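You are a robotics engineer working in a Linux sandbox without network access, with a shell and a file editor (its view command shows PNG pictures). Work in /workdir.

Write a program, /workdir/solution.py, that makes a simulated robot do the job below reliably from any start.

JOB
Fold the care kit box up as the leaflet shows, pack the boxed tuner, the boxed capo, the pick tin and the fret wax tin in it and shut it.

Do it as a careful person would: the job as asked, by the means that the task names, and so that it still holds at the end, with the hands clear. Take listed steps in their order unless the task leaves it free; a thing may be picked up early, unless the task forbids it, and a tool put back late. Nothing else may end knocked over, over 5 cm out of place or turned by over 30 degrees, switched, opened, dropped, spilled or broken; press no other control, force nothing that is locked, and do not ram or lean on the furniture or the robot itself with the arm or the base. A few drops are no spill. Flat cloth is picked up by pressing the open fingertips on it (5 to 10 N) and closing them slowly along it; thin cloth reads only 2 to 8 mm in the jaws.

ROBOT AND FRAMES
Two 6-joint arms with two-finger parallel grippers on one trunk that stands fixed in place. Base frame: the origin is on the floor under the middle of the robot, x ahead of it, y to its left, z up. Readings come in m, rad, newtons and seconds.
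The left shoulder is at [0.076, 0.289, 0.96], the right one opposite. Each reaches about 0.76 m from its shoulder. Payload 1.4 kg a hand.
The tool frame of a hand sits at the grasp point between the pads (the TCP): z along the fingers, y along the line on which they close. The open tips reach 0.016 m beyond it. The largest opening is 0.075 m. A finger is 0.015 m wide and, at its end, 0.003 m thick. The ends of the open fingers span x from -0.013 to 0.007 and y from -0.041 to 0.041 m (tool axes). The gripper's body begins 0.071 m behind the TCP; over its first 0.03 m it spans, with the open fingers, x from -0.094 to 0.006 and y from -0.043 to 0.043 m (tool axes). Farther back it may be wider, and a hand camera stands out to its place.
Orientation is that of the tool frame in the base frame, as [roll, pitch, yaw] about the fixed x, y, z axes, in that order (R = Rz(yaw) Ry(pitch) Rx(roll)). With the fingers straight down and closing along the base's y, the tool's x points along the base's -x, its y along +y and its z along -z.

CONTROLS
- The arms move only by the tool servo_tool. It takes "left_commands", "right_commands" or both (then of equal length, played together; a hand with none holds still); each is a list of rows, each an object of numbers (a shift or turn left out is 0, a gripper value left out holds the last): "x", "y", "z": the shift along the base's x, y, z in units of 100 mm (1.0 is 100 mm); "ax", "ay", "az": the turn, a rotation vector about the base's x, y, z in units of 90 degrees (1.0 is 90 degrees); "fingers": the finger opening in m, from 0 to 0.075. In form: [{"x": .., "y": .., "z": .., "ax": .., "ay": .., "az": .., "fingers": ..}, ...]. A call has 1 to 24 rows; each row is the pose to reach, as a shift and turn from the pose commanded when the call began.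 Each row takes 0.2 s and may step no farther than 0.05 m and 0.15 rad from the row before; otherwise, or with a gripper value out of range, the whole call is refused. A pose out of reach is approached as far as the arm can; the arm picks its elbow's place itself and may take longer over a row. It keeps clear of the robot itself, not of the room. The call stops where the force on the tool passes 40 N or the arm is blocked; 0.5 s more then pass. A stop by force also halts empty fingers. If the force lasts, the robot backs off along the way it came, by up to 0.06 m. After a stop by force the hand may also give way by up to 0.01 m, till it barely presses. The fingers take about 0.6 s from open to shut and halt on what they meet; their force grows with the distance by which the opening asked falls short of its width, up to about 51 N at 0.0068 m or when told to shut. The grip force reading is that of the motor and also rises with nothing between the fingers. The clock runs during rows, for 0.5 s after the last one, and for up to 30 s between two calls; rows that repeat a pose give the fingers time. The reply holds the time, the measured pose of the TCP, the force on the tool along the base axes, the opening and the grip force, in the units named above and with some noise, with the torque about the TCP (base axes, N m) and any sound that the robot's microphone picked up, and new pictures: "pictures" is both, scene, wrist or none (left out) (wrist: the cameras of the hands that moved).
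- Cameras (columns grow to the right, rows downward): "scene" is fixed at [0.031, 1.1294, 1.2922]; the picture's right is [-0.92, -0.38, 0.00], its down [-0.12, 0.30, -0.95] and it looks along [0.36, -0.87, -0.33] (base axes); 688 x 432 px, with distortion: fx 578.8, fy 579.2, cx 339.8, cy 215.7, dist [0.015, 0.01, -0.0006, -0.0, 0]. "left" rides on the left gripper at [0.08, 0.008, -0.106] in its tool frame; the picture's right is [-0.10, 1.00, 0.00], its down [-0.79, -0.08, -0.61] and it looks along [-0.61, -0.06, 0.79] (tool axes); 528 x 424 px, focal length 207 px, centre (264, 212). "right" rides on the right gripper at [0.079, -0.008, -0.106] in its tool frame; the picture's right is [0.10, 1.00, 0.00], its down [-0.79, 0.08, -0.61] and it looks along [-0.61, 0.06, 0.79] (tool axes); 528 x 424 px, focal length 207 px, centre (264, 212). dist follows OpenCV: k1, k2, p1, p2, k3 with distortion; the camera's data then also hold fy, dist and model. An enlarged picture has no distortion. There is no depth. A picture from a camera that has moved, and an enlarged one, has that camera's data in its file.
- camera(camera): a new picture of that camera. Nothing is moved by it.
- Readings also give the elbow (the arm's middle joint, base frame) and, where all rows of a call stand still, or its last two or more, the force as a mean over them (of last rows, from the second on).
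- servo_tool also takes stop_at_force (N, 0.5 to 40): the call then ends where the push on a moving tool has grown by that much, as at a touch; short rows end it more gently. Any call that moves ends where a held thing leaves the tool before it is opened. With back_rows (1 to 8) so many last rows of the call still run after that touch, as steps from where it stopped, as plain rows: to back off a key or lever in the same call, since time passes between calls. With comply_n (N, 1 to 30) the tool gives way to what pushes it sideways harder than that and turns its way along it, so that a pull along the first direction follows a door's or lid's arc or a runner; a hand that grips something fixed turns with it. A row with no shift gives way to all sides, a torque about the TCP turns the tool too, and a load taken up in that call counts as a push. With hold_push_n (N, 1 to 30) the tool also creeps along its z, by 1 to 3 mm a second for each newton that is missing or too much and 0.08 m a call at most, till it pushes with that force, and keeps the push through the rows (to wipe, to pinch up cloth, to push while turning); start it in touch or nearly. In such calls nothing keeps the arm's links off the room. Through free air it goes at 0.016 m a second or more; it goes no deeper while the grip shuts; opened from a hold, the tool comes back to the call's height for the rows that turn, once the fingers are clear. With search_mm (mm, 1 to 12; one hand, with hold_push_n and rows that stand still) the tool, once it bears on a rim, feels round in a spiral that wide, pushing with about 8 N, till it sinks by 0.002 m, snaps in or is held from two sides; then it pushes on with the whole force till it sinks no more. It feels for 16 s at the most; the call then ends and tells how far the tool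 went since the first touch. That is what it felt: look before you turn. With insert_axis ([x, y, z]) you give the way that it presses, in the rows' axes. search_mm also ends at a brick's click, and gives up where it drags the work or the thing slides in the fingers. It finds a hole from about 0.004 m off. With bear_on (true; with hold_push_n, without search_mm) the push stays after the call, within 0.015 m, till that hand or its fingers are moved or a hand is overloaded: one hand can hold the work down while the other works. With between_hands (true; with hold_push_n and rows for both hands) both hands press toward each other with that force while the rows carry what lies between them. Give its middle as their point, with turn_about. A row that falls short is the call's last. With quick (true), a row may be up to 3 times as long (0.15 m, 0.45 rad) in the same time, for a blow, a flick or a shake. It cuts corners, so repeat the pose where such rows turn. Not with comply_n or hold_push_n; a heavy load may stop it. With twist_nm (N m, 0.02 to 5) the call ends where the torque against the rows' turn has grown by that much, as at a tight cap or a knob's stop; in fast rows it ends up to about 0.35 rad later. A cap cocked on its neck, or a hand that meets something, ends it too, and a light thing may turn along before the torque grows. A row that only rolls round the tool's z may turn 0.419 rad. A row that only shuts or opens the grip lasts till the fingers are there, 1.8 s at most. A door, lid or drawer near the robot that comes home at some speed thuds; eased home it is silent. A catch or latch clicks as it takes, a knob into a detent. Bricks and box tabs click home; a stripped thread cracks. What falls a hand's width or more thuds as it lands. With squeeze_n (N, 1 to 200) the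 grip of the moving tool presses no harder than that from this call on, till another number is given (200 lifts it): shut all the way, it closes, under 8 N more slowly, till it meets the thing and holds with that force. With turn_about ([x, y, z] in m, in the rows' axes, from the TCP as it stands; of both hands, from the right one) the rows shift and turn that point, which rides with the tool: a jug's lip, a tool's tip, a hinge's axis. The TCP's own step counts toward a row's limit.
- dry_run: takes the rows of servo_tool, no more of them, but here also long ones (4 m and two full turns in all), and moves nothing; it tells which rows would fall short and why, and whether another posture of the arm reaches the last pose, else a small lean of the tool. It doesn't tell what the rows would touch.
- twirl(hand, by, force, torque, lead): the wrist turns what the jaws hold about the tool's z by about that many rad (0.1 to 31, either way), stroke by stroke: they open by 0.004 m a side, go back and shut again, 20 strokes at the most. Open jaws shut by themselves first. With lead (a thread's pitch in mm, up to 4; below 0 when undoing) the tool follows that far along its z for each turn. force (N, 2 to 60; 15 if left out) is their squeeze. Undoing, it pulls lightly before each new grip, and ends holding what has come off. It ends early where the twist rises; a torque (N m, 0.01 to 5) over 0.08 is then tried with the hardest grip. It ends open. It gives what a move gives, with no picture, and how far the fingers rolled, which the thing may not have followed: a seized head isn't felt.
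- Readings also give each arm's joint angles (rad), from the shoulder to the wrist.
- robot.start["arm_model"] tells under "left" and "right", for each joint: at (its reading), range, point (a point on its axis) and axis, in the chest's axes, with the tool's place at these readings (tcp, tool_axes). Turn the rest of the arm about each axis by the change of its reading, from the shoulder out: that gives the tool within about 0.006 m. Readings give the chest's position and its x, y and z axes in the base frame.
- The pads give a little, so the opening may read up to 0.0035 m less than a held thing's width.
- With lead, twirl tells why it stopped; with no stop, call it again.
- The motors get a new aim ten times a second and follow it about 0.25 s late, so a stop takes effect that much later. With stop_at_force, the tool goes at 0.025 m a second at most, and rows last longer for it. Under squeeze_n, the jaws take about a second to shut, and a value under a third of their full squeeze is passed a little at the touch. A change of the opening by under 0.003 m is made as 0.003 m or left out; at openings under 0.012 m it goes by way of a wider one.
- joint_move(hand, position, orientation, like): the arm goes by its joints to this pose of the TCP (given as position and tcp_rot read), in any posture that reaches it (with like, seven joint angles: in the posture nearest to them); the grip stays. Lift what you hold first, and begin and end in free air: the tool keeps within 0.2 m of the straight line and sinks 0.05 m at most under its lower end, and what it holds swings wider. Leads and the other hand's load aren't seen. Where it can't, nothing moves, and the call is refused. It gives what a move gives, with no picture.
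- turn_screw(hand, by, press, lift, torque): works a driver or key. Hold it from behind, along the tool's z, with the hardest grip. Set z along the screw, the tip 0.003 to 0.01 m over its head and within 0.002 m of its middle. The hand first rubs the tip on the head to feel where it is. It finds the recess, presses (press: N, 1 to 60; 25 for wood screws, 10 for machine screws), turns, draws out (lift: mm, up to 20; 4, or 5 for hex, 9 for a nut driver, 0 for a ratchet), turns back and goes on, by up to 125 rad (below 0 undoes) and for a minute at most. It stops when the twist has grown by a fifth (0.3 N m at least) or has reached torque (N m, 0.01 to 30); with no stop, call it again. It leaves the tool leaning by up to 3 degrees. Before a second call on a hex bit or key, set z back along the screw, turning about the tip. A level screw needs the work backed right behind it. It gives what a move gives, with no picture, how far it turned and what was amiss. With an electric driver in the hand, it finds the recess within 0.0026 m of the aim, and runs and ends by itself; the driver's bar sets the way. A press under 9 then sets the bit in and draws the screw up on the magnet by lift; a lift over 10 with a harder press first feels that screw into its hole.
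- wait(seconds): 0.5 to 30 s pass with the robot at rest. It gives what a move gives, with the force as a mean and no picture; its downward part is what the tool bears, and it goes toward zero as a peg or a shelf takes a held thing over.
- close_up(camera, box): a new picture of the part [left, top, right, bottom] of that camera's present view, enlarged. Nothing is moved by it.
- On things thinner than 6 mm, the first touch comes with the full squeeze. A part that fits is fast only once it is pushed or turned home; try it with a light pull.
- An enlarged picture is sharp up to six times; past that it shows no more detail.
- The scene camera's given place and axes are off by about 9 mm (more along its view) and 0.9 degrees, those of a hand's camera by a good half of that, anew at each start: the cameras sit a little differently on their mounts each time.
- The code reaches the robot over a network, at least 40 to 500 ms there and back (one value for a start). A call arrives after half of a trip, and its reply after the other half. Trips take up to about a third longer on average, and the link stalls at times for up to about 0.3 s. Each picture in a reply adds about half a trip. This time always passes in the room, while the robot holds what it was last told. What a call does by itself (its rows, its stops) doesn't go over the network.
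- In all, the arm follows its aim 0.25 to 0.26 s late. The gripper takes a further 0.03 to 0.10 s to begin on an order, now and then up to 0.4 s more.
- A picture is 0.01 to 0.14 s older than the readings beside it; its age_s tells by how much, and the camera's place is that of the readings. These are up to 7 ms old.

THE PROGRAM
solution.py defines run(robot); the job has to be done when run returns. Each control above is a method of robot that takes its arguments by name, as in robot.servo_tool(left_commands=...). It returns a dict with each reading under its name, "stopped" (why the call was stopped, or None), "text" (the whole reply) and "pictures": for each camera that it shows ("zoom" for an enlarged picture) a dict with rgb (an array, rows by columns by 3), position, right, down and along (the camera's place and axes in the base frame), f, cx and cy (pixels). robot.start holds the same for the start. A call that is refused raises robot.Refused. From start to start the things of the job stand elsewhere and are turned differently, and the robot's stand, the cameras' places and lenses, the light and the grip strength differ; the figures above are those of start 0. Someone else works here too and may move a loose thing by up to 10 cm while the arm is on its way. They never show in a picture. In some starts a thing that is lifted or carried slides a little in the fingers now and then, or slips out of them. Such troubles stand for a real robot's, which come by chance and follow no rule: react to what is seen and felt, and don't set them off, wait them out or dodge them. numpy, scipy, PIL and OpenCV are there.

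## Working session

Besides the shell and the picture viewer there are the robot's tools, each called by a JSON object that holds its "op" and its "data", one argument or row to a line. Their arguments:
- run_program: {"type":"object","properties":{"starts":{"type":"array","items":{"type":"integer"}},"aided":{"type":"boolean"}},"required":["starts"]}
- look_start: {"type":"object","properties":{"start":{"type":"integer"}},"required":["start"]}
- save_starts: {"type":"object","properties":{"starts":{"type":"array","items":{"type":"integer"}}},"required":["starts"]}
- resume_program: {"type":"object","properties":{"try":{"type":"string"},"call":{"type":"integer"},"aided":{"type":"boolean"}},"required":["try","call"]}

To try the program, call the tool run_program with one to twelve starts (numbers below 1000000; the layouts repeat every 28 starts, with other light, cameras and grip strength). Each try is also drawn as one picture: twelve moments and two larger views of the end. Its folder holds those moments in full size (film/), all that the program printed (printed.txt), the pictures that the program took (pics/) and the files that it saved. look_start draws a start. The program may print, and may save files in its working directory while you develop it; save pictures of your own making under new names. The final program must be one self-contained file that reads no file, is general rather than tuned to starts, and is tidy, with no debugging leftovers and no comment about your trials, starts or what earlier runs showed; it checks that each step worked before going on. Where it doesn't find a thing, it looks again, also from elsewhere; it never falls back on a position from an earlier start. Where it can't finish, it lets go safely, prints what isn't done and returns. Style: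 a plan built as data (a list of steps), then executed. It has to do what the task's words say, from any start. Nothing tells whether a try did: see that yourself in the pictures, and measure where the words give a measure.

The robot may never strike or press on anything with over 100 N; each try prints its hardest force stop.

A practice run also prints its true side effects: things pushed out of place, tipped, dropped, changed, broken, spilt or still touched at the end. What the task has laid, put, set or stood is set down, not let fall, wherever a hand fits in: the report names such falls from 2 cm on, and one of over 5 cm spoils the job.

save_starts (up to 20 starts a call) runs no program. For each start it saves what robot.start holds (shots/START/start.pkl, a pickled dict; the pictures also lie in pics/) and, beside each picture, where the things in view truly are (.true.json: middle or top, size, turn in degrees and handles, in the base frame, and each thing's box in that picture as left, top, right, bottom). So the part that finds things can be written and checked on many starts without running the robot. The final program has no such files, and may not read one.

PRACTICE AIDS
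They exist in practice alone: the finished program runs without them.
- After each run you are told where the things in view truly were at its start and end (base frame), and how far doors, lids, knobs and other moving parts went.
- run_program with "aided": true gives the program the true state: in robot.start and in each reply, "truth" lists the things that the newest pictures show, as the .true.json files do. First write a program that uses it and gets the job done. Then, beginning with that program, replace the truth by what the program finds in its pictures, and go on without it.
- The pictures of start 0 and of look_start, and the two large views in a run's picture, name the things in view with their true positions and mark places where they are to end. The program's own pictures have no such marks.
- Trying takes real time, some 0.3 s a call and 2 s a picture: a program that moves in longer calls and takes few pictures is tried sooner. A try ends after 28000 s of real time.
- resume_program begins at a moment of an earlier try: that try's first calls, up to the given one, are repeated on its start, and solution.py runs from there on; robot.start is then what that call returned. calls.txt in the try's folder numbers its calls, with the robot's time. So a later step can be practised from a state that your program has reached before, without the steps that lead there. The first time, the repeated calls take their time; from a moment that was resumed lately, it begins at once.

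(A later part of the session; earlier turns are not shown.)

```bash
cd /workdir && cat src/e_job.py
```

```text
class Job:
    """What is known of the table, and the moves and looks that all steps share."""
    def __init__(self,robot):
        self.rig=Rig(robot); self.goods=make_goods(); self.angles=dict.fromkeys(PANELS,0.0)
        self.board=None; self.load=None; self.sights={}; self.pictures=[]; self.chosen=[]; self.shunned=[]; self.expect(); self.put_box(0.43,0.08,0)
    def put_box(self,x,y,yaw):
        """Notes the box's place; what lies in it goes along."""
        R,t=turn(Z,yaw),vec(x,y,BOARD_Z+HALF)
        for good in self.lying():
            if PANELS['base'].covers((good.p-self.t)[None]@self.R)[0]: good.p,good.R=t+R@self.R.T@(good.p-self.t),R@self.R.T@good.R
        self.place,self.R,self.t=vec(x,y,yaw),R,t
    def expect(self,names=(),*shapes):
        """Notes that these panels are about to move, and the shapes they may end in, the likeliest first."""
        self.doubt=names,shapes or({},); self.angles.update(self.doubt[1][0])
    def at(self,x,y,z=0):
        """A point given in mm from the middle of the box's floor."""
        return self.t+self.R@vec(x,y,z)/1000+Z*HALF
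    def axes(self,yaw,lean_x=0,lean_y=0): return self.R@hand_axes(yaw,lean_x,lean_y)
    def frames(self,**angles): return panel_frames(self.R,self.t,{**self.angles,**angles})
    def swing(self,name,along,**angles): return Swing(self.frames(**angles),name,along)
    def lying(self,but=None): return [good for good in self.goods.values() if good.p is not None and good is not but]
    def body(self,h,goal): return Body(self.rig.arms[h],goal)
    def slack(self,body,but=None):
        """How far an arm stays from its limits, the platform, the leaflet and the goods; it is usable above zero."""
        gaps=[(body.leeway-0.11)/10,body.own_gap()-0.028]+[good.gap(body.balls)-0.002 for good in self.lying(but)]
        return min(gaps+[self.board.leaflet_gap(body.balls)-0.005] if self.board else gaps)
    def reaches(self,h,*goals): return all(self.slack(self.body(h,goal))>0 for goal in goals)
    def penalty(self,h,goal):
        """The extra cost of a goal that is like one which has run into trouble."""
        return 10*sum(h==hand and sum(goal.gap(other))<0.08 for hand,other in self.shunned)
    def route(self,h,goal):
        """The lowest way up, across and down to a goal that keeps clear of everything, or else the one that does so best."""
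        here=self.rig.goal[h].eased(); frames=self.frames(); other=self.body(OTHER[h],self.rig.goal[OTHER[h]]); arm=self.rig.arms[h]; routes=[]
        def room(g,across):
            body=self.body(h,g); balls=body.balls; gaps=[(body.leeway-0.03)/5,body.own_gap()-0.024,body.arm_gap(other)-0.03]
            if across:
                for points in self.carried(h,g): balls=np.r_[balls,np.c_[points,np.zeros(len(points))]]
                gaps+=[card_gap(balls,frames)-0.014,np.min(balls[:,2]-balls[:,3])-BOARD_Z-0.015]+[good.gap(balls)-0.012 for good in self.lying()]
                if self.board: gaps.append(self.board.leaflet_gap(balls)-0.001)
            return min(gaps)
        for high in(0.8,0.83,0.86,0.9,0.95,1.0):
            a,b=lifted(arm,here,high),lifted(arm,goal,high)
            ends=min(room(a,True),room(b,True),room(here.toward(a,0.5),False),room(goal.toward(b,0.5),False))
            for path in crossings(h,a,b):
                across=[lifted(arm,g,high) for g in path]; least=min(ends,*(room(g,True) for g in across if ends>-0.01),1)
                routes.append((least,[a,a]+across[2:-1:3]+[b,b,goal]))
                if least>0: return routes[-1]
        return max(routes,key=lambda route:route[0])
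    def travel(self,h,goal,look=False):
        room,path=self.route(h,goal)
        if room<-0.003 and goal.gap(parked(h))[0]>0.01 and not self.load:
            self.travel(h,parked(h)); room,path=self.route(h,goal)
        if room<-0.01: raise Trouble(f'the {h} hand has no clear way')
        if h in self.rig.adrift: self.rig.move(**{h:path[0]}); self.rig.by_joints(h,path[0])
        self.rig.move(**{h:path},step=0.04,look=look)
    def is_parked(self,h): return self.rig.goal[h].gap(parked(h))[0]<0.01
    def park(self,h):
        """Takes a hand out of the way; the other one goes first where it hems this one in."""
        rooms={hand:self.route(hand,parked(hand))[0] for hand in SIDE if not self.is_parked(hand)}
        if h in rooms:
            if rooms[h]<min(-0.002,rooms.get(OTHER[h],-1)): self.travel(OTHER[h],parked(OTHER[h]))
            self.travel(h,parked(h))
    def view_from(self,h,goal):
        """Takes a picture from a goal, with the other hand out of the way."""
        self.park(OTHER[h]); self.travel(h,goal); self.rig.move(**{h:goal},look=True)
        return self.rig.view(h)
    def vantages(self,target,distance):
        """Hands and goals from which a point shows ahead of the open fingers, with what it costs to go there."""
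        frames=self.frames()
        for h,s in SIDE.items():
            for yaw in range(-135,136,45):
                for lean_x,lean_y in((0,0),(-22,0),(22,0),(0,25),(0,-22),(-20,22),(-35,0)):
                    R=hand_axes(yaw,lean_x,s*lean_y); goal=Goal(target-R[:,2]*distance,R,OPEN); body=self.body(h,goal)
                    if self.slack(body)>0.003 and card_gap(body.balls,frames)>0.025:
                        yield np.hypot(lean_x,lean_y)/40+goal.gap(parked(h))[0]*3+abs(yaw)/150,h,goal
    def outlooks(self,names,distance):
        """Hands and goals for looking at the box, first those from which the angles of these panels show best."""
        frames=self.frames(); middles=[t+R@PANELS[name].outline.mean(0) for name,(R,t) in frames.items() if name in names]
        turned=[(name,self.frames(**{name:self.angles[name]+5})) for name in names]; found=[]
        for cost,h,goal in self.vantages(np.mean(middles or [self.at(0,-30,20)],0),distance):
            mount,mask=self.sights[h]; camera=mount.carried(goal.p,goal.R); edges=card_edges(camera,frames,mask,self.board)
            shows=[np.sum(np.minimum(np.abs(edges.misses(camera,other))/4,1)*(1+edges.on_board)) for name,other in turned]
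            found.append((np.sum(np.sqrt(shows))/max(1,len(names))*2+np.sqrt(np.sum(0.2+edges.on_board))-cost,h,goal,camera.t))
        taken=[]
        for _,h,goal,eye in sorted(found,key=lambda f:-f[0]):
            if all(np.linalg.norm(eye-before)>0.1 for before in taken):
                taken.append(eye)
                yield h,goal
    def carried(self,h,goal):
        """The points of what a hand holds when it stands at a goal."""
        return [goal.p+self.load.solid@goal.R.T] if self.load and self.load.hand==h else []
    def card_fit(self,views):
        solids=[good.points() for good in self.lying()]+[points for h in SIDE for points in self.carried(h,self.rig.goal[h])]
        return CardFit(views,self.board,solids,self.place,self.angles)
    def measure(self,views):
        """Fits the box's place and the angles that are in doubt to pictures; tells whether the box shows."""
        names,guesses=self.doubt
        fixed=[name for name in PANELS if not any(name in family(other) for other in names)]; fits,results=[],[]
        for spans in((),(0.03,),(0.12,0.03)):
            fit=self.card_fit(views)
            for span in spans: fit.search(fixed,span)
            fit.refine(fixed,[],0.008,(10,6,4,3)); fits.append(fit); fit=max(fits,key=lambda f:f.quality(fixed))
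            if spans and fit.quality(fixed)>0.77: break
        placed_well=fit.quality(fixed)>0.55
        for guess in guesses:
            fit.angles={**self.angles,**guess}
            for name in names*(1+(len(names)>1)): fit.scan(name,100 if len(guesses)==1 else 20)
            results.append((fit.score(PANELS),fit.angles))
        fit.angles=max(results,key=lambda result:result[0])[1]
        loose=[name for name in PANELS if name in names or fit.angles[name]>8]; fit.refine(PANELS,loose,0.003,(3,2))
        if placed_well and fit.quality(PANELS)<0.73:
            for name in loose*2: fit.scan(name,30)
        if fit.quality(PANELS)<0.69: return False
        self.put_box(*fit.place); self.angles={**fit.angles,**LOCKED} if fit.angles['W']>78 else fit.angles; self.expect()
        return True
    def inspect(self):
        """Looks at the box from two sides, and from others if need be, for its place and the angles that are in doubt."""
        names=self.doubt[0]
        for distance in(0.1 if names else 0.15,0.21):
            views=[]
            for h,goal in itertools.islice(self.outlooks(names,distance),3):
                views.append(self.view_from(h,goal))
                if len(views)>1 and self.measure(views[-2:]): return
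        raise Trouble('the box does not show')
    def confirm(self,h):
        """Makes sure by the hand's picture that the box is still in its place, and corrects that place."""
        fit=self.card_fit([self.rig.view(h)]); fit.refine(PANELS,[],0.003,(6,4,3)); support=fit.support(PANELS)
        if len(support)<40: return
        if support.mean()<0.55: raise Trouble('the box is not where it was')
        self.put_box(*fit.place)
    def track(self,**angles):
        """Corrects the box's place by both hands' pictures while they hold some panels at about these angles."""
        views=[self.rig.view(h) for h in SIDE]; fits=[]
        for span in(0,0.03):
            fit=self.card_fit(views); fit.angles.update(angles); fits.append(fit)
            if span: fit.search(family('B'),span)
            fit.refine(PANELS,list(angles),0.005,(12,8,5,3))
            if fit.quality(PANELS)>0.8: break
        fit=max(fits,key=lambda f:f.quality(PANELS))
        if fit.quality(PANELS)<0.55: raise Trouble('the box has slid away')
        self.put_box(*fit.place)
    def screened(self,view,good,near):
        """Mask of what may hide a good near a point: the hands, and the walls that stand before it."""
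        hidden=view.hidden(4); camera=view.camera()
        for name,(R,t) in self.frames().items():
            if self.angles[name]>30 and card_depth(camera,{name:(R,t)},camera.pixels(near+good.solid)).min()<camera.local(near)[2]:
                camera.fill_hull(hidden,PANELS[name].outline@R.T+t)
        return hidden
    def trace(self,view,good):
        """Tells by its outline in a picture whether a good lies flat about where it was put, and corrects its pose."""
        support,p,R=trace_good(good,view,self.screened(view,good,good.p))
        if support>0.72: good.p,good.R=p,R
        return support>0.72
    def spot(self,view,good,near=None):
        """Finds a good by its colour, if near is given only close to that point; tells whether it shows."""
        hidden=view.hidden(4) if near is None else self.screened(view,good,near)
        found=[f for f in find_good(good,view,self.board,hidden) if f[0]<2.7 and (near is None or np.linalg.norm(f[1]-near)<0.13)]
        if found: _,good.p,good.R=min(found,key=lambda f:f[0])
        return bool(found)
    def glance(self,target,distance,tried):
        """A picture of a point from the nearest vantage that is unlike those tried."""
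        for _,h,goal in sorted(self.vantages(target,distance),key=lambda v:v[0]):
            if all(goal.gap(before)[0]>0.08 or goal.gap(before)[1]>1.2 for before in tried):
                tried.append(goal)
                return self.view_from(h,goal)
        return None
    def seek(self,good):
        """Looks for a good where it was last seen, and then all over the table."""
        spots=[self.board.t+self.board.R@vec(x,y,BOARD_Z) for y in(0.34,-0.34,0.1,-0.1) for x in(-0.07,0.07)]; tried=[]
        last,good.p=good.p,None
        if last is not None: spots=[last]*2+sorted(spots,key=lambda spot:np.linalg.norm(spot-last))
        for target in spots+[self.at(0,0)]+spots:
            view=self.glance(target,0.17,tried)
            if view and self.spot(view,good): return
        raise Trouble(f'the {good.name} does not show')
def parked(h): return Goal((0.34,0.42*SIDE[h],0.95),DOWN,OPEN)
SURVEY=[(0,0.05,0.92,0,0,0),(-0.02,-0.03,0.85,40,-20,-15),(0,0.13,0.85,0,-10,30),(-0.09,0.05,0.84,-70,15,10),(0.08,0,0.84,-90,-28,0),(0,0,0.87,-100,-5,20)]
def survey(job,h):
    """Pictures of the flat blank from postures that differ in every joint; from farther off too, if few of them show it."""
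    s=SIDE[h]; views=[]; job.park(OTHER[h])
    for back in(0,0.03,0.06):
        for x,y,z,yaw,lean_x,lean_y in SURVEY:
            wish=Goal((job.t[0]+x-back,job.t[1]-0.04+s*y,z+back),hand_axes(s*yaw,lean_x,s*lean_y),OPEN)
            goals=(wish.toward(wish.but(p=vec(0.38,0.2*s,z+back)),u) for u in np.linspace(0,1,21))
            for goal in itertools.islice((g for g in goals if job.reaches(h,g)),1):
                job.rig.move(**{h:goal},step=0.045,hold=2,look=True); views.append(job.rig.view(h))
        if sum(align(view,job.frames()) is not None for view in views)>4: return views
    raise Trouble(f'the {h} camera does not show the blank well')
def find_blank(job):
    """Finds the flat blank and learns from pictures of it how the arms and their cameras truly stand."""
    rig=job.rig; job.board=None; job.sights={}
    for arm in rig.arms.values(): arm.x=Arm.PRIOR.copy()
    def views():
        yield [rig.view(h) for h in SIDE]
        for y in(0.1,-0.05,0.25): yield [job.view_from('left' if y>0 else 'right',Goal((0.34,y,1.0),DOWN,OPEN))]
    for pictures in views():
        score,place=max(best_place([view],[flat_outline()],(0.44,0.08,0),(0.2,0.32,27),(0.008,0.008,4.5),0.01) for view in pictures)
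        if score>0.08: break
    else: raise Trouble('the blank does not show')
    job.put_box(*place); job.pictures=survey(job,'left')+survey(job,'right')
    for _ in range(2):
        shots=[(view,edges,view.finger_edges()) for view in job.pictures for edges in[align(view,job.frames())] if edges]
        place,miss=calibrate(rig.arms,shots,job.place); job.put_box(*place)
    for h in SIDE: rig.goal[h]=Goal(*rig.pose(h),OPEN); rig.trim[h]=np.zeros(6)
    job.sights={view.arm.h:(view.on_tool(),view.hidden(6,other=False)) for view in job.pictures}
    job.inspect()
    return miss<0.5 and np.all(np.abs(job.place-place)<(0.004,0.004,1.5))
def find_goods(job):
    """Finds the packing board and the four goods."""
    views=[job.glance(vec(job.t[0]-0.02,job.t[1]-0.06+y,BOARD_Z),0.22,[]) for y in(-0.32,0.32)]; views=[view for view in views if view]
    board,score=search_board(job.pictures[::2]+views*2,job.t[:2]-(0,0.05))
    if score<0.02: return False
    job.board=board
    for good in job.goods.values():
        if not any(job.spot(view,good) for view in views): job.seek(good)
    return True
```

```bash
cd /workdir && cat src/f_fold.py
```

```text
Flap=namedtuple('Flap','width inner crease alongs spots top rest')
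SIDE_ALONGS=[('left',35),('right',-35)]
WING_ALONGS=[('right',-215),('left',-200)]
FLAPS={'N':Flap(0.048,0.021,0.147,SIDE_ALONGS,[('base',x,y) for x in(45,25,0) for y in(-50,50)],133,78),
       'F':Flap(0.048,0.021,0.147,SIDE_ALONGS,[('base',x,y) for x in(-55,-30,0) for y in(-50,50)],133,78),
       'I':Flap(0.0454,0.015,0.16,[('left',-22),('left',22)],[],0,0),
       'NW':Flap(0.04,0.025,0.13,WING_ALONGS,[('L',30,-140),('L',0,-140),('B',0,-115)],156,93),
       'FW':Flap(0.04,0.025,0.13,WING_ALONGS,[('L',-30,-140),('L',0,-140),('B',0,-115)],156,93),
       'LF':Flap(0.04,0.025,0.155,[('right',-10),('right',15)],[('L',0,-150),('L',0,-135)],106,63)}
DWELL=8
STARTED=17
Work=namedtuple('Work','cost hand goals how')
def ranked(job,works):
    return sorted((work._replace(cost=work.cost+job.penalty(work.hand,work.goals[-1])) for work in works),key=lambda work:work.cost)
def cheapest(job,works):
    """The cheapest of the ways to work that its hand can reach."""
    for work in ranked(job,works):
        if job.reaches(work.hand,*work.goals):
            job.chosen=[(work.hand,work.goals[-1])]
            return work
    raise OutOfReach('it is out of reach')
def holds(job,h,spots,shapes):
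    """Ways for a fingertip to press on one of the spots while the card takes these shapes: cost, goal and the pressing arm."""
    s=SIDE[h]; found=[]
    for rank,(name,x,y) in enumerate(spots):
        R,t=job.frames()[name]; point=t+R@vec(x/1000,y/1000,HALF)
        for yaw,lean_x,lean_y in corners((-90,-45,0,45,90),(-20,0,15),(0,15,30,42)):
            goal=tip_goal(point,job.axes(-s*yaw,lean_x,s*lean_y)); body=job.body(h,goal.but(force=-Z*15))
            if job.slack(body)>0 and job.reaches(h,goal.raised(0.05)):
                room=min(card_gap(body.above(point[2]+0.008),frames) for frames in shapes)
                if room>0.004: found.append((rank*4+np.hypot(lean_x,lean_y)/3-min(room,0.012)*1000+job.penalty(h,goal),goal,body))
    return sorted(found,key=lambda hold:hold[0])
def paired(job,works,spots,shapes):
    """The cheapest of the ways to work, with a hold for the other hand that keeps clear of it."""
    options={}; pairs=[]
    for work in ranked(job,works):
        h=work.hand
        if pairs and work.cost>min(pair[0] for pair in pairs)+12: break
        if not job.reaches(h,*work.goals): continue
        if h not in options: options[h]=holds(job,OTHER[h],spots,shapes)
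        swept=[job.body(h,goal) for goal in work.goals]
        for cost,hold,body in options[h]:
            gap=min(map(body.arm_gap,swept))
            if gap>0.032: pairs.append((work.cost+cost+max(0,0.042-gap)*1000,work,hold))
            if gap>0.042: break
    if not pairs: raise OutOfReach('the two hands cannot reach it together')
    _,work,hold=min(pairs,key=lambda pair:pair[0]); job.chosen=[(work.hand,work.goals[-1]),(OTHER[work.hand],hold)]
    return work,hold
def press(rig,h,goal,wanted):
    """Touches down on a goal and presses till the readings tell the wanted force; gives the push that this takes."""
    push=wanted/2; rig.move(**{h:[goal.raised(-0.005),goal.but(force=-Z*push)]},step=0.008)
    for _ in range(2):
        if rig.force(h)<wanted-2: push+=(wanted-rig.force(h))*0.75; rig.move(**{h:goal.but(force=-Z*push)},step=0.008)
    return push
def bear_down(job,h,hold,wanted=27):
    job.travel(h,hold.raised(0.008)); press(job.rig,h,hold,wanted)
def approach(job,h,goal):
    """Takes a hand to a goal above the box, and makes sure from there that the box has stayed in its place."""
    job.park(OTHER[h]); job.travel(h,goal); job.rig.settle(h,look=True); job.confirm(h)
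def stances(job,name,alongs):
    """Ways to stand with the jaws across a flap: cost, hand, place along the crease, the hand's axes and the outer finger."""
    for rank,(h,along) in enumerate(alongs):
        swing=job.swing(name,along)
        for finger in(1,-1):
            across=unit(swing.out*[1,1,0])*finger; upright=np.array([np.cross(across,-Z),across,-Z]).T
            for lean in(0,12,-12,22,-22,32,-32):
                R=turn(swing.out,lean)@upright
                yield rank*2+abs(lean)+np.linalg.norm(rotvec(R@DOWN))*3,h,along,R,finger
def station(job,name):
    """The box's place for work on its near side ('out', wholly on the board) or on its far side ('home', in reach)."""
    board=job.board; x,y,_=board.local(vec(0.402,0.03,0)); y=np.clip(y,-0.06,0.18); x=np.clip(x,-0.115,0.015)
    if name=='out': x=max(x,-0.018)
    return vec(*(board.t+board.R@vec(x,y,0))[:2],board.yaw)
def push_along(job,moved):
    """Slides the blank under a fingertip of each hand; moved tells where a goal on it is to go."""
    rig=job.rig; paths={}
    def wedging(h,goal):
        """How much harder the fingertip bears down for each newton with which it pushes along the way."""
        down,along=(torques(h,inverse(h,goal.p,goal.R)[0],way,goal.at)/np.sqrt(STIFF) for way in(Z,unit(moved(goal).p-goal.p)))
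        return abs(down@along)/(down@down)
    for h,spots in(('right',[('L',0,-200),('L',0,-170),('L',0,-140)]),('left',[('base',0,y) for y in(25,0,-25)])):
        others=[job.body(OTHER[h],path[2]) for path in paths.values()]
        works=[Work(cost+12*wedging(h,goal),h,[moved(goal),moved(goal).raised(0.06)],goal) for cost,goal,body in holds(job,h,spots,[job.frames()]) if all(body.arm_gap(other)>0.04 for other in others)]
        a=cheapest(job,works).how; b=moved(a); b=b.shifted(X*0.006*np.tanh((b.p-a.p)[0]/0.005)); pull=(b.p-a.p)*min(3.5/np.linalg.norm(b.p-a.p),350)
        paths[h]=[a.raised(0.008),a.raised(-0.005),a.but(force=-Z*9),a.but(force=pull-Z*9),b.but(force=pull-Z*9)]
    approach(job,'left',paths['left'][0].raised(0.07)); job.travel('right',paths['right'][0]); job.travel('left',paths['left'][0])
    rig.move(**{h:path[1:] for h,path in paths.items()},step=0.01,hold=0)
    rig.follow(limit=32,loose=Z,**{h:path[-1] for h,path in paths.items()})
    rig.move(**{h:[Goal(*rig.pose(h),0).raised(height) for height in(0.004,0.06)] for h in paths},step=0.02)
def drag(job,moved):
    """Takes the box by its locked front wall and draws it along; moved tells where a goal on it is to go."""
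    rig=job.rig; grips=[(cost,h,tip_goal(job.at(along,72,32),R,0.036)) for cost,h,along,R,_ in stances(job,'W',[('left',0),('right',0)])]
    works=[Work(cost,h,[grip.raised(0.06),grip,moved(grip),moved(grip).raised(0.06)],None) for cost,h,grip in grips if card_gap(job.body(h,grip).balls,job.frames())>0.003]
    _,h,(above,grip,end,clear),_=cheapest(job,works)
    approach(job,h,above); rig.move(**{h:grip},step=0.02,hold=0); rig.move(**{h:grip.but(opening=0.0)},squeeze=12,hold=5)
    rig.move(**{h:end.raised(0.002).but(opening=0.0)},step=0.015); rig.settle(h); rig.move(**{h:[end]*4+[clear]},step=0.02,squeeze=200)
def keep_station(job,name):
    """Brings the box to a station unless it lies there already, or no hand can get at it."""
    for _ in range(3):
        x,y,yaw=target=station(job,name); twist=turn(Z,yaw-job.place[2])
        if np.all(np.abs(job.place-target)<(0.012,0.022,5.5)): return
        try: (drag if job.angles['W']>78 else push_along)(job,lambda goal:goal.but(p=vec(x,y,job.t[2])+twist@(goal.p-job.t),R=twist@goal.R))
        except OutOfReach: return
        job.put_box(*target); job.inspect()
def rock(job,name):
    """Lifts a low flap: one finger bears on the card, the other grips the flap's edge, and the hand rocks."""
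    rig=job.rig; width,inner=FLAPS[name][:2]; rest=max(0,job.angles[name]); span=inner+width*cos(rest); wide=min(OPEN,span+0.009)
    def stand(along,R,finger,tilt,opening,push=0):
        swing=job.swing(name,along)
        return tip_goal(swing.origin-swing.out*inner+Z*HALF,turn(swing.axis,tilt)@R,opening,-finger,-Z*push)
    def clear(h,goal): return card_gap(job.body(h,goal).above(BOARD_Z+0.03),job.frames())>-0.009
    works=[Work(cost-top*1.5,h,[stand(*how,-2.5,wide).raised(0.06),stand(*how,-2.5,wide),stand(*how,top,span-0.01)],(how,top))
           for cost,h,*how in stances(job,name,FLAPS[name].alongs) for top in vec(27,30,34)+5*(name=='I')]
    _,h,goals,(how,top)=cheapest(job,[work for work in works if all(clear(work.hand,goal) for goal in work.goals)])
    approach(job,h,goals[0]); approach(job,h,stand(*how,-2.5,wide).raised(0.01+width*sin(rest))); both=finger_end(how[1],0.025,-how[2]); path=[]
    job.expect((name,),{name:rest/2+20}); rig.move(**{h:stand(*how,-2.5,wide).raised(0.004)}); rig.settle(h); push=press(rig,h,stand(*how,-2.5,wide).but(at=both),29)
    rig.move(**{h:stand(*how,-2.5,span,push).but(at=both,opening=span-0.012)},squeeze=22,hold=3)
    for tilt in np.linspace(0,top,6)[1:]:
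        rise=(width*sin(rest+3)+inner*sin(tilt))/width; gap=inner*cos(tilt)+width*np.sqrt(max(0,1-rise**2))-0.003
        path.append(stand(*how,tilt,gap,push).but(opening=gap-0.009))
    rig.move(**{h:path},hold=8); freeing=[stand(*how,top,opening,push*0.55) for opening in np.linspace(gap,OPEN,4)]
    rig.move(**{h:[*freeing,freeing[-1].raised(0.003),stand(*how,0,OPEN).raised(0.06)]},squeeze=200)
    job.inspect()
def pry(job,name):
    """Starts a flat flap on its crease, so that a finger can get at its edge."""
    if job.angles[name]<STARTED: rock(job,name)
    return job.angles[name]>=STARTED
def fold_over(job,name):
    """Pushes a started flap over its crease while the other hand holds the card down."""
    rig=job.rig; width,_,crease,alongs,spots,top,wanted=FLAPS[name]; rest=job.angles[name]
    if rest>wanted-9: return True
    if rest<STARTED-4: return pry(job,name) and fold_over(job,name)
    def route(along,R,finger):
        swing=job.swing(name,along); R=turn(swing.axis,-7)@R; radius=width-0.012
        def on_edge(a):
            force=swing.way(a)*(0.019*crease*(a-rest/2)/width+0.3)-swing.ray(a)*np.interp(a,(35,60),(7,0))
            return tip_goal(swing.back(a,width)-Z*min(0.012,width*sin(rest)-0.002),R,0.06,finger,force)
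        def on_face(a): return tip_goal(swing.back(a,radius),R,0.06,finger,swing.way(a)*(0.013*crease*a/radius)+swing.ray(a)*np.interp(a,(100,150),(0,3.5)))
        beside=on_edge(rest).eased().shifted(swing.out*0.012)
        return [beside.raised(0.035),beside]+[on_edge(a) for a in np.linspace(rest,85,8)]+[on_face(a) for a in np.linspace(95,top,6)]
    works=[Work(cost,h,[path[0].raised(0.03),path[1],path[9],path[12],path[-1]],how) for cost,h,*how in stances(job,name,alongs) for path in[route(*how)]]
    (_,h,goals,how),hold=paired(job,works,spots,[job.frames(**{name:a}) for a in(rest,90,top)])
    approach(job,h,goals[1].raised(0.045)); path=route(*how); bear_down(job,OTHER[h],hold); rig.move(**{h:path[0]},hold=0); rig.settle(h)
    job.expect((name,),{name:wanted}); rig.move(**{h:path[1:10]},step=0.008,hold=0)
    if all(rig.follow(within=0.005,**{h:goal}) for goal in path[10:]): rig.wait(DWELL)
    rig.move(**{h:[goal.eased() for goal in path[:-8:-1]]+[path[-7].raised(0.04)]})
    job.park(OTHER[h]); job.inspect()
    if job.angles[name]<30: rock(job,name)
    return job.angles[name]>wanted-9
class Contact:
    """A spot on the card that a fingertip pushes one way with some force, and the card's shape at that moment."""
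    def __init__(self,point,way,push,frames): self.point,self.way,self.push,self.frames=point,way,push,frames
    def leading(self,R,opening,finger,up=0.0):
        """The spot of the finger, so far above its end, that goes first; finger 0 stands for the closed pair."""
        u=np.tanh(5*self.way@R); back,thick=0.011+0.77*up,0.003+0.21*up
        return vec((0.005-back)/2+u[0]*(0.005+back)/2,finger*(opening+thick)/2+u[1]*thick*(1-abs(finger)/2),TIP-up)
    def goal(self,R,opening,finger):
        at=self.leading(R,opening,finger)
        return Goal(self.point-R@at,R,opening,self.way*self.push,at)
    def usable(self,job,h,name,R,opening,finger):
        """Whether the fingertip, and nothing else of the arm, would touch the card."""
        if (self.leading(R,opening,finger)-self.leading(R,opening,finger,0.03))@(self.way@R)<-0.0015: return False
        body=job.body(h,self.goal(R,opening,finger)); n=len(FINGER)
        idle=np.delete(body.balls,np.arange(n*(finger<0),n*(1+(finger<=0))),0)
        return job.slack(body)>0 and card_gap(body.balls,self.frames,[name])>0.003 and card_gap(idle,{name:self.frames[name]})>0.005
def search_axes(h,usable,stages):
    """The cost and the hand's axes at each stage of a stroke, with the least leaning and turning; None if there are none."""
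    grid=corners(np.arange(-135,136,22.5),(-30,-20,-10,0,10,20),SIDE[h]*vec(-10,0,10,20,30,40))
    axes=np.array([hand_axes(*g) for g in grid]); lean=np.hypot(grid[:,1],grid[:,2])/2/stages
    turns=np.degrees(np.arccos(np.clip((np.einsum('aij,bij->ab',axes,axes)-1)/2,-1,1)))
    queue=sorted((cost,(i,)) for i,cost in enumerate(lean)); seen=set()
    while queue:
        cost,route=heapq.heappop(queue); k,i=len(route)-1,route[-1]
        if (k,i) in seen: continue
        seen.add((k,i))
        if not usable(k,axes[i]): continue
        if k==stages-1: return cost,axes[list(route)]
        for j in np.flatnonzero(turns[i]<33):
            if (k+1,j) not in seen: heapq.heappush(queue,(cost+lean[j]+turns[i,j]**2/400,route+(j,)))
    return None
def fold_ear(job,name):
    """Sweeps an ear round with a fingertip while the other hand holds the card down."""
    rig=job.rig; side=name[0]; rest=job.angles[name]; sx,sy=np.sign(PANELS[name].outline[0,:2]); radius,top=0.042,135
    if rest>77: return True
    def contact(a,off=0.0):
        frames=job.frames(**{name:a,side:np.interp(a,(60,130),(88,78))}); swing=Swing(frames,name,sx*104)
        return Contact(swing.back(a,radius)-swing.way(a)*off,swing.way(a),0 if off else 0.001*(a-rest)/radius+0.5,frames)
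    def beside(R,opening,finger): return contact(rest,0.012+0.046*cos(job.angles[side])).goal(R,0.06*abs(finger),finger)
    keys=np.linspace(rest,top,6); contacts=[contact(a) for a in keys]; works=[]
    for h,how in itertools.product(SIDE,((0,0),(0.034,1),(0.034,-1))):
        found=search_axes(h,lambda k,R:contacts[k].usable(job,h,name,R,*how) and (k or job.reaches(h,beside(R,*how))),len(keys))
        if found:
            goals=[c.goal(R,*how) for c,R in zip(contacts,found[1])]
            works.append(Work((SIDE[h]!=sy)*10+found[0],h,[goals[0].raised(0.06),*goals],(found[1],*how)))
    spots=[('L',-20,-170),('L',-20,-240)] if sy>0 else [('W',-20,105),('L',-20,-250),('LF',-20,-290)]
    (_,h,_,(axes,*how)),hold=paired(job,works,spots,[job.frames(**{name:a}) for a in(rest,90,top)])
    between=Slerp(keys,Rotation.from_matrix(axes))
    def goal(a,off=0.0): return contact(a,off).goal(between(a).as_matrix(),*how)
    approach(job,h,beside(axes[0],*how).raised(0.05)); bear_down(job,OTHER[h],hold)
    stroke=[beside(axes[0],*how),goal(rest,0.012)]+[goal(a) for a in np.linspace(rest,top,16)]
    job.expect((side,name),{name:82,side:70}); rig.move(**{h:stroke},step=0.012,hold=0); rig.wait(DWELL)
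    back=[goal(a,0.006) for a in np.linspace(top,max(rest,top/2),5)]; rig.move(**{h:back+[back[-1].raised(0.07)]})
    job.park(OTHER[h]); job.inspect()
    return job.angles[name]>77
def set_upright(job,name):
    """Closes the jaws over a side wall, which stands it up straight."""
    rig=job.rig
    if job.angles[name]>76: return True
    def stand(along,R,opening,out=0.0):
        swing=job.swing(name,along)
        return tip_goal(swing.origin+swing.out*out+Z*0.012,turn(swing.axis,3)@R,opening)
    works=[Work(cost,h,[stand(*how,0.05,0.01).raised(0.06),stand(*how,0.05)],how) for cost,h,*how,_ in stances(job,name,[('left',15),('right',-15)])]
    _,h,goals,how=cheapest(job,[work for work in works if card_gap(job.body(work.hand,work.goals[1]).balls,job.frames(),[name])>0.003])
    approach(job,h,goals[0]); job.expect((name,),{name:79})
    rig.move(**{h:stand(*how,0.05,0.01)},step=0.02,hold=0); rig.move(**{h:[stand(*how,0.03)]+[stand(*how,0.004)]*2},squeeze=22,hold=3); rig.wait(DWELL)
    rig.move(**{h:[stand(*how,0.04)]*3+[stand(*how,0.04).raised(0.08)]},squeeze=200)
    job.inspect()
    return job.angles[name]>69
CURL=[(0,12,12,5,36),(0,18,18,4,28),(2,22,30,4,22),(4,23,44,4,20)]
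RISE=[(6,23,58,4,20),(22,23,56,4,19),(40,22,54,3,15),(58,22,52,3,10),(72,22,55,3,6),(80,16,61,3,3),(85,12,71,4,0),(87,10,86,4,0)]
TUCK=[(89,11,96,5,-7),(90,12,104,5,-12),(91,12,117,5,-14),(91,12,120,5,-20,-25),(91,12,120,5,-25,-48),
      *((91,12,120,5,-28,-68,0.013*k) for k in range(6)),(91,12,122,5,-28,-58,0.065),(91,12,129,5,-28,-60,0.065)]
LAND=[(79,56,-61,3.7,4),(79,54,-62,3.7,7),(79,54,-66,3,12)]
LOCK=[(78,54,-71,2,16),(77,53,-76,1,19),(76,52,-80,0,22),(75,50,-83,0,25),(74,49,-85,0,28),(73,48,-86,0,31),(73,48,-86,0,34)]
LEADS=(0,4,8)
def roll_front(job):
    """Rolls the front wall up and over the ears with one finger; the other finger then presses its tabs home."""
    rig=job.rig; h='left'; ahead=job.R[:,1]; now=[job.angles[name] for name in'WTI']; sides={name:job.angles[name] for name in('F','N','FF','NF')}
    if now[0]>78: return True
    def on_inner(wall,top,inner,push,lean,yaw=0,opening=0.0):
        """The leading finger on the inner wall's back at these angles."""
        swing=job.swing('I',-20,W=wall,T=top,I=inner); slope=wall+top+inner
        inset=0.012+np.interp(now[2],(18,42),(0.001,0.011))*np.interp(wall,(40,74),(now[0]<8,0))
        point=swing.back(inner,0.0454)-swing.ray(inner+max(0,72-slope))*inset; point[2]=max(point[2],BOARD_Z+0.007)
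        R=turn(Z,yaw)@job.axes(0,0,lean); at=vec(0.005,-opening/2-0.003*(slope<190),TIP)
        return Goal(point-R@at,R,opening,swing.way(inner+max(0,55-slope))*push,at)
    def on_top(y,z,yaw,out,down):
        """The other finger on the wall's top."""
        R=turn(Z,yaw)@job.axes(0,0,-28); at=vec(-0.003,0.0325,TIP)
        return Goal(job.at(37,y,z)-R@at,R,0.065,ahead*out-Z*down,at)
    def further(wall,top,inner,*more):
        """A goal of the stroke, bent on where the creases have set already, but not down into the ears."""
        wall=max(wall,now[0]); spring=12+(wall-now[0])/2 if now[0]>8 else min(47,top+inner-24)
        return on_inner(wall,top,max(inner,min(now[1]+now[2]+spring,np.interp(wall,(58,72,90),(172,186,215))-wall)-top),*more)
    def is_over(): return rig.heard.count('click')>1 or rig.tip(h,1)[2]<job.t[2]+0.038
    def strokes():
        curl=[on_inner(0,0,0,0,40).shifted(ahead*d) for d in(0.014,-0.008)]+[further(*key) for key in CURL]
        if now[0]>8: curl=[on_inner(*now,0,15).shifted(-job.swing('I',0).way(now[2])*d) for d in(0.02,0)]
        return curl,[further(*key) for key in RISE if key[0]>now[0]-20],[further(*key) for key in TUCK]
    curl,rise,tuck=strokes()
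    hold=paired(job,[Work(0,h,[curl[0].raised(0.05),curl[0],*rise],None)],[('base',x,y) for y in(-20,-35,-50) for x in(0,20,-20)],[job.frames()])[1]
    later=paired(job,[Work(0,h,[*tuck,on_top(*LOCK[-1])],None)],[('L',-20,-170),('L',-20,-240)],[job.frames()])[1]
    approach(job,h,curl[0].raised(0.05)); curl,rise,tuck=strokes(); bear_down(job,'right',hold)
    sprung=[dict(zip('WTI',angles),**sides) for angles in((52,30,80),(46,1,72),(20,30,80),(20,5,45),now)]
    job.expect(('W','I'),*sprung,LOCKED); rig.move(left=curl,step=0.01,hold=0); rising=all(rig.follow(left=goal) for goal in rise)
    rig.move(right=hold.backed(0.09)); bear_down(job,'right',later,20); rig.heard=''
    job.track(W=88,T=max(10,now[1]),I=90,F=83,N=83)
    if rising and all(rig.follow(left=goal,limit=27) for goal in strokes()[2]):
        for extra in LEADS:
            job.track(W=90,T=15 if extra==LEADS[0] else 40,I=128,F=88,N=88)
            for key in LAND: rig.follow(left=on_top(*key),limit=33,loose=X+Z)
            for y,z,yaw,out,down in LOCK:
                if is_over() or not rig.follow(left=on_top(y,z,yaw-extra,out,down),limit=33,loose=X+Z): break
            if is_over(): break
            rig.move(left=[rig.goal[h].eased(),on_top(*LAND[0]).raised(0.003)],step=0.008)
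        rig.wait(2); rig.move(left=[goal.raised(0.004) for goal in strokes()[2][:-3:-1]],step=0.008,hold=0)
    rig.move(left=rig.goal[h].raised(0.07),step=0.02)
    if 'click' in rig.heard: job.expect(('W','I'),LOCKED,*sprung)
    job.park('right'); job.inspect()
    return job.angles['W']>78
def start_back(job):
    """Pinches a wing lightly and lifts the lid by it, which breaks the back wall's crease."""
    rig=job.rig; h='right'; top=55; rest=job.angles['B']
    if rest>14: return True
    if not all(fold_ear(job,name) for name in('FB','NB')): return False
    def pinch(name,finger,lean,back,opening=0.0):
        R,t=job.frames(B=back)[name]; outward=PANELS[name].outward; point=t+R@(outward*0.11+vec(0,-0.232,0))
        across=R[:,2]*finger*outward[0]; fingers=turn(job.R[:,0],-lean-back*0.55)@-Z; fingers=unit(fingers-across*(fingers@across))
        return Goal(point-fingers*0.004,np.array([np.cross(across,fingers),across,fingers]).T,opening)
    works=[Work(abs(how[2]+10)+(how[0]=='FW')*3,h,[pinch(*how,rest,0.03).backed(0.05),pinch(*how,rest,0.03),pinch(*how,top,0.03)],how) for how in itertools.product(('NW','FW'),(1,-1),(-10,-20,0))]
    works=[work for work in works if all(card_gap(job.body(h,goal).balls,job.frames(B=a),[work.how[0]])>0.003 for goal,a in zip(work.goals[1:],(rest,top)))]
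    (_,_,goals,how),hold=paired(job,works,[('base',0,-10),('base',0,20)],[job.frames()])
    approach(job,h,goals[0]); bear_down(job,'left',hold,15); job.expect(('B','L'),{'B':20},{'B':rest,'L':22})
    rig.move(right=pinch(*how,rest,0.03),step=0.02); rig.move(right=pinch(*how,rest),squeeze=8,hold=6)
    rig.move(right=[pinch(*how,a) for a in np.linspace(rest,top,8)],step=0.02); rig.wait(DWELL)
    rig.move(right=[pinch(*how,a) for a in np.linspace(top,top*0.45,4)],step=0.02); free=pinch(*how,top*0.45,0.03)
    rig.move(right=[free]*4+[free.backed(0.06)],squeeze=200)
    job.park('left'); job.inspect()
    return job.angles['B']>14
def behind_lid(job,back,lid,push,radius=0.143):
    """The goal at which the right hand's closed fingers push the lid's outer face."""
    slope=back+lid; swing=job.swing('L',0,B=back,L=lid); lean=np.interp(slope,(25,60,90,130,159),(42,32,22,22,33))
    point=swing.back(lid,radius)-swing.ray(lid+max(0,100-lean-slope))*0.016; R=job.axes(0,0,-lean); at=vec(-0.003,0.003*(slope<170),TIP)
    return Goal(point-R@at,R,0.0,swing.way(lid)*push,at)
def raise_back(job):
    """Pushes the lid up from behind till the back wall stands, and lets it spring back half way."""
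    rig=job.rig; back,lid=job.angles['B'],job.angles['L']
    if back>36: return True
    hold=paired(job,[Work(0,'right',[behind_lid(job,a,lid,0) for a in(back,60,90)],None)],[('base',0,-10),('base',0,20),('base',0,40)],[job.frames(B=a) for a in(back,92)])[1]
    approach(job,'right',behind_lid(job,back-8,lid,0).backed(0.045).raised(0.05)); bear_down(job,'left',hold,15); job.expect(('B',),{'B':45})
    start=behind_lid(job,back-8,lid,0); path=[behind_lid(job,a,lid+8,1.5) for a in np.linspace(back,90,8)]
    rig.move(right=[start.backed(0.045),start]+path,step=0.02); rig.follow(right=path[-1]); rig.wait(DWELL)
    away=[behind_lid(job,a,lid,0) for a in np.linspace(90,42,5)]; rig.move(right=away+[away[-1].backed(0.06)],step=0.02)
    job.park('right'); job.park('left'); job.inspect()
    return job.angles['B']>36
SHUT={'B':88,'L':93,'LF':87}
def shut(job):
    """Lowers the lid, bends its flap in behind the front wall and presses it home; a finger keeps the box from sliding."""
    rig=job.rig; back,lid,rest=(job.angles[name] for name in('B','L','LF')); ahead=job.R[:,1]
    def is_shut(): return job.angles['B']>77 and job.angles['B']+job.angles['L']>169
    if is_shut(): return True
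    def stop(s,height,push=0.0,gap=0.0):
        R=job.axes(0,0,38*s); at=vec(-0.003,-s*0.003,TIP)
        return Goal(job.at(0,s*(78+gap),height)-R@at,R,0.0,-s*ahead*push,at)
    def astride(lid,lean,opening,down,push=0.0):
        R=job.axes(0,0,lean); at=vec(-0.003,-opening/2,TIP)
        return Goal(job.swing('L',0,B=90).back(lid,0.121)-R@at,R,opening,-Z*down-ahead*push,at)
    def cage(lid,flap):
        span=job.swing('L',0,B=90).back(lid,0.121)-job.swing('LF',0,B=90,L=lid).back(flap,0.024)
        return astride(lid,np.degrees(np.arcsin(unit(span)[2])),np.linalg.norm(span),1.5,max(0,flap-rest)*0.1)
    approach(job,'left',stop(1,60,gap=25)); rig.move(left=[stop(1,22,gap=15),stop(1,22,gap=2)],step=0.02)
    keys=[(a,lid+4,1.5,0.143) for a in np.linspace(back,70,3) if lid<10]+[(80,12,2,0.12),(90,15,2,0.11),(90,30,2,0.1),(90,45,2,0.09),(90,58,2,0.085),(90,66,2,0.085)]
    start=behind_lid(job,back-8,lid,0,0.143 if lid<10 else 0.1); job.travel('right',start.backed(0.045).raised(0.05))
    sprung=[{'B':48,'L':30,'LF':rest},{'B':48,'L':54,'LF':65},{'B':81,'L':61,'LF':0},{'B':back,'L':lid,'LF':rest}]; job.expect(tuple(SHUT),*sprung,SHUT)
    rig.move(right=[start.backed(0.045),start]+[behind_lid(job,*k) for k in keys if k[0]+k[1]>back+lid],step=0.015)
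    rig.follow(left=stop(1,22,1,gap=2),right=behind_lid(job,90,69,2,0.085)); job.expect(('L',),{'B':89,'L':68},{})
    beside=astride(69,20,0.065,0).shifted(Z*0.02+ahead*0.055)
    rig.move(left=[stop(1,22,gap=15).backed(0.05),beside],step=0.02,hold=2,look=True); job.measure([rig.view('left')]); job.expect(tuple(SHUT),SHUT,*sprung)
    rig.move(left=[astride(69,20,0.065,0).shifted(Z*0.02+ahead*0.005),astride(68,20,0.065,1)],step=0.01)
    rig.move(right=[rig.goal['right'].backed(0.04),stop(-1,90,gap=30),stop(-1,38,gap=20),stop(-1,38,gap=3)],step=0.02); rig.follow(right=stop(-1,38,1))
    for key in((67,65),(66,80),(66,95),(66,108),(72,108),(78,104)):
        goal=cage(*key); rig.follow(left=goal,right=stop(-1,38,-goal.force@ahead))
    for key in((81,25),(85,8),(89,-8),(92,-10)): rig.follow(left=astride(*key,0.03,3),right=stop(-1,38,1))
    rig.wait(DWELL); rig.move(right=[stop(-1,38,gap=20),stop(-1,100,gap=30)],step=0.02)
    rig.move(left=[rig.goal['left'].raised(height) for height in(0.008,0.05)],step=0.01)
    job.park('right'); job.inspect()
    return is_shut()
```

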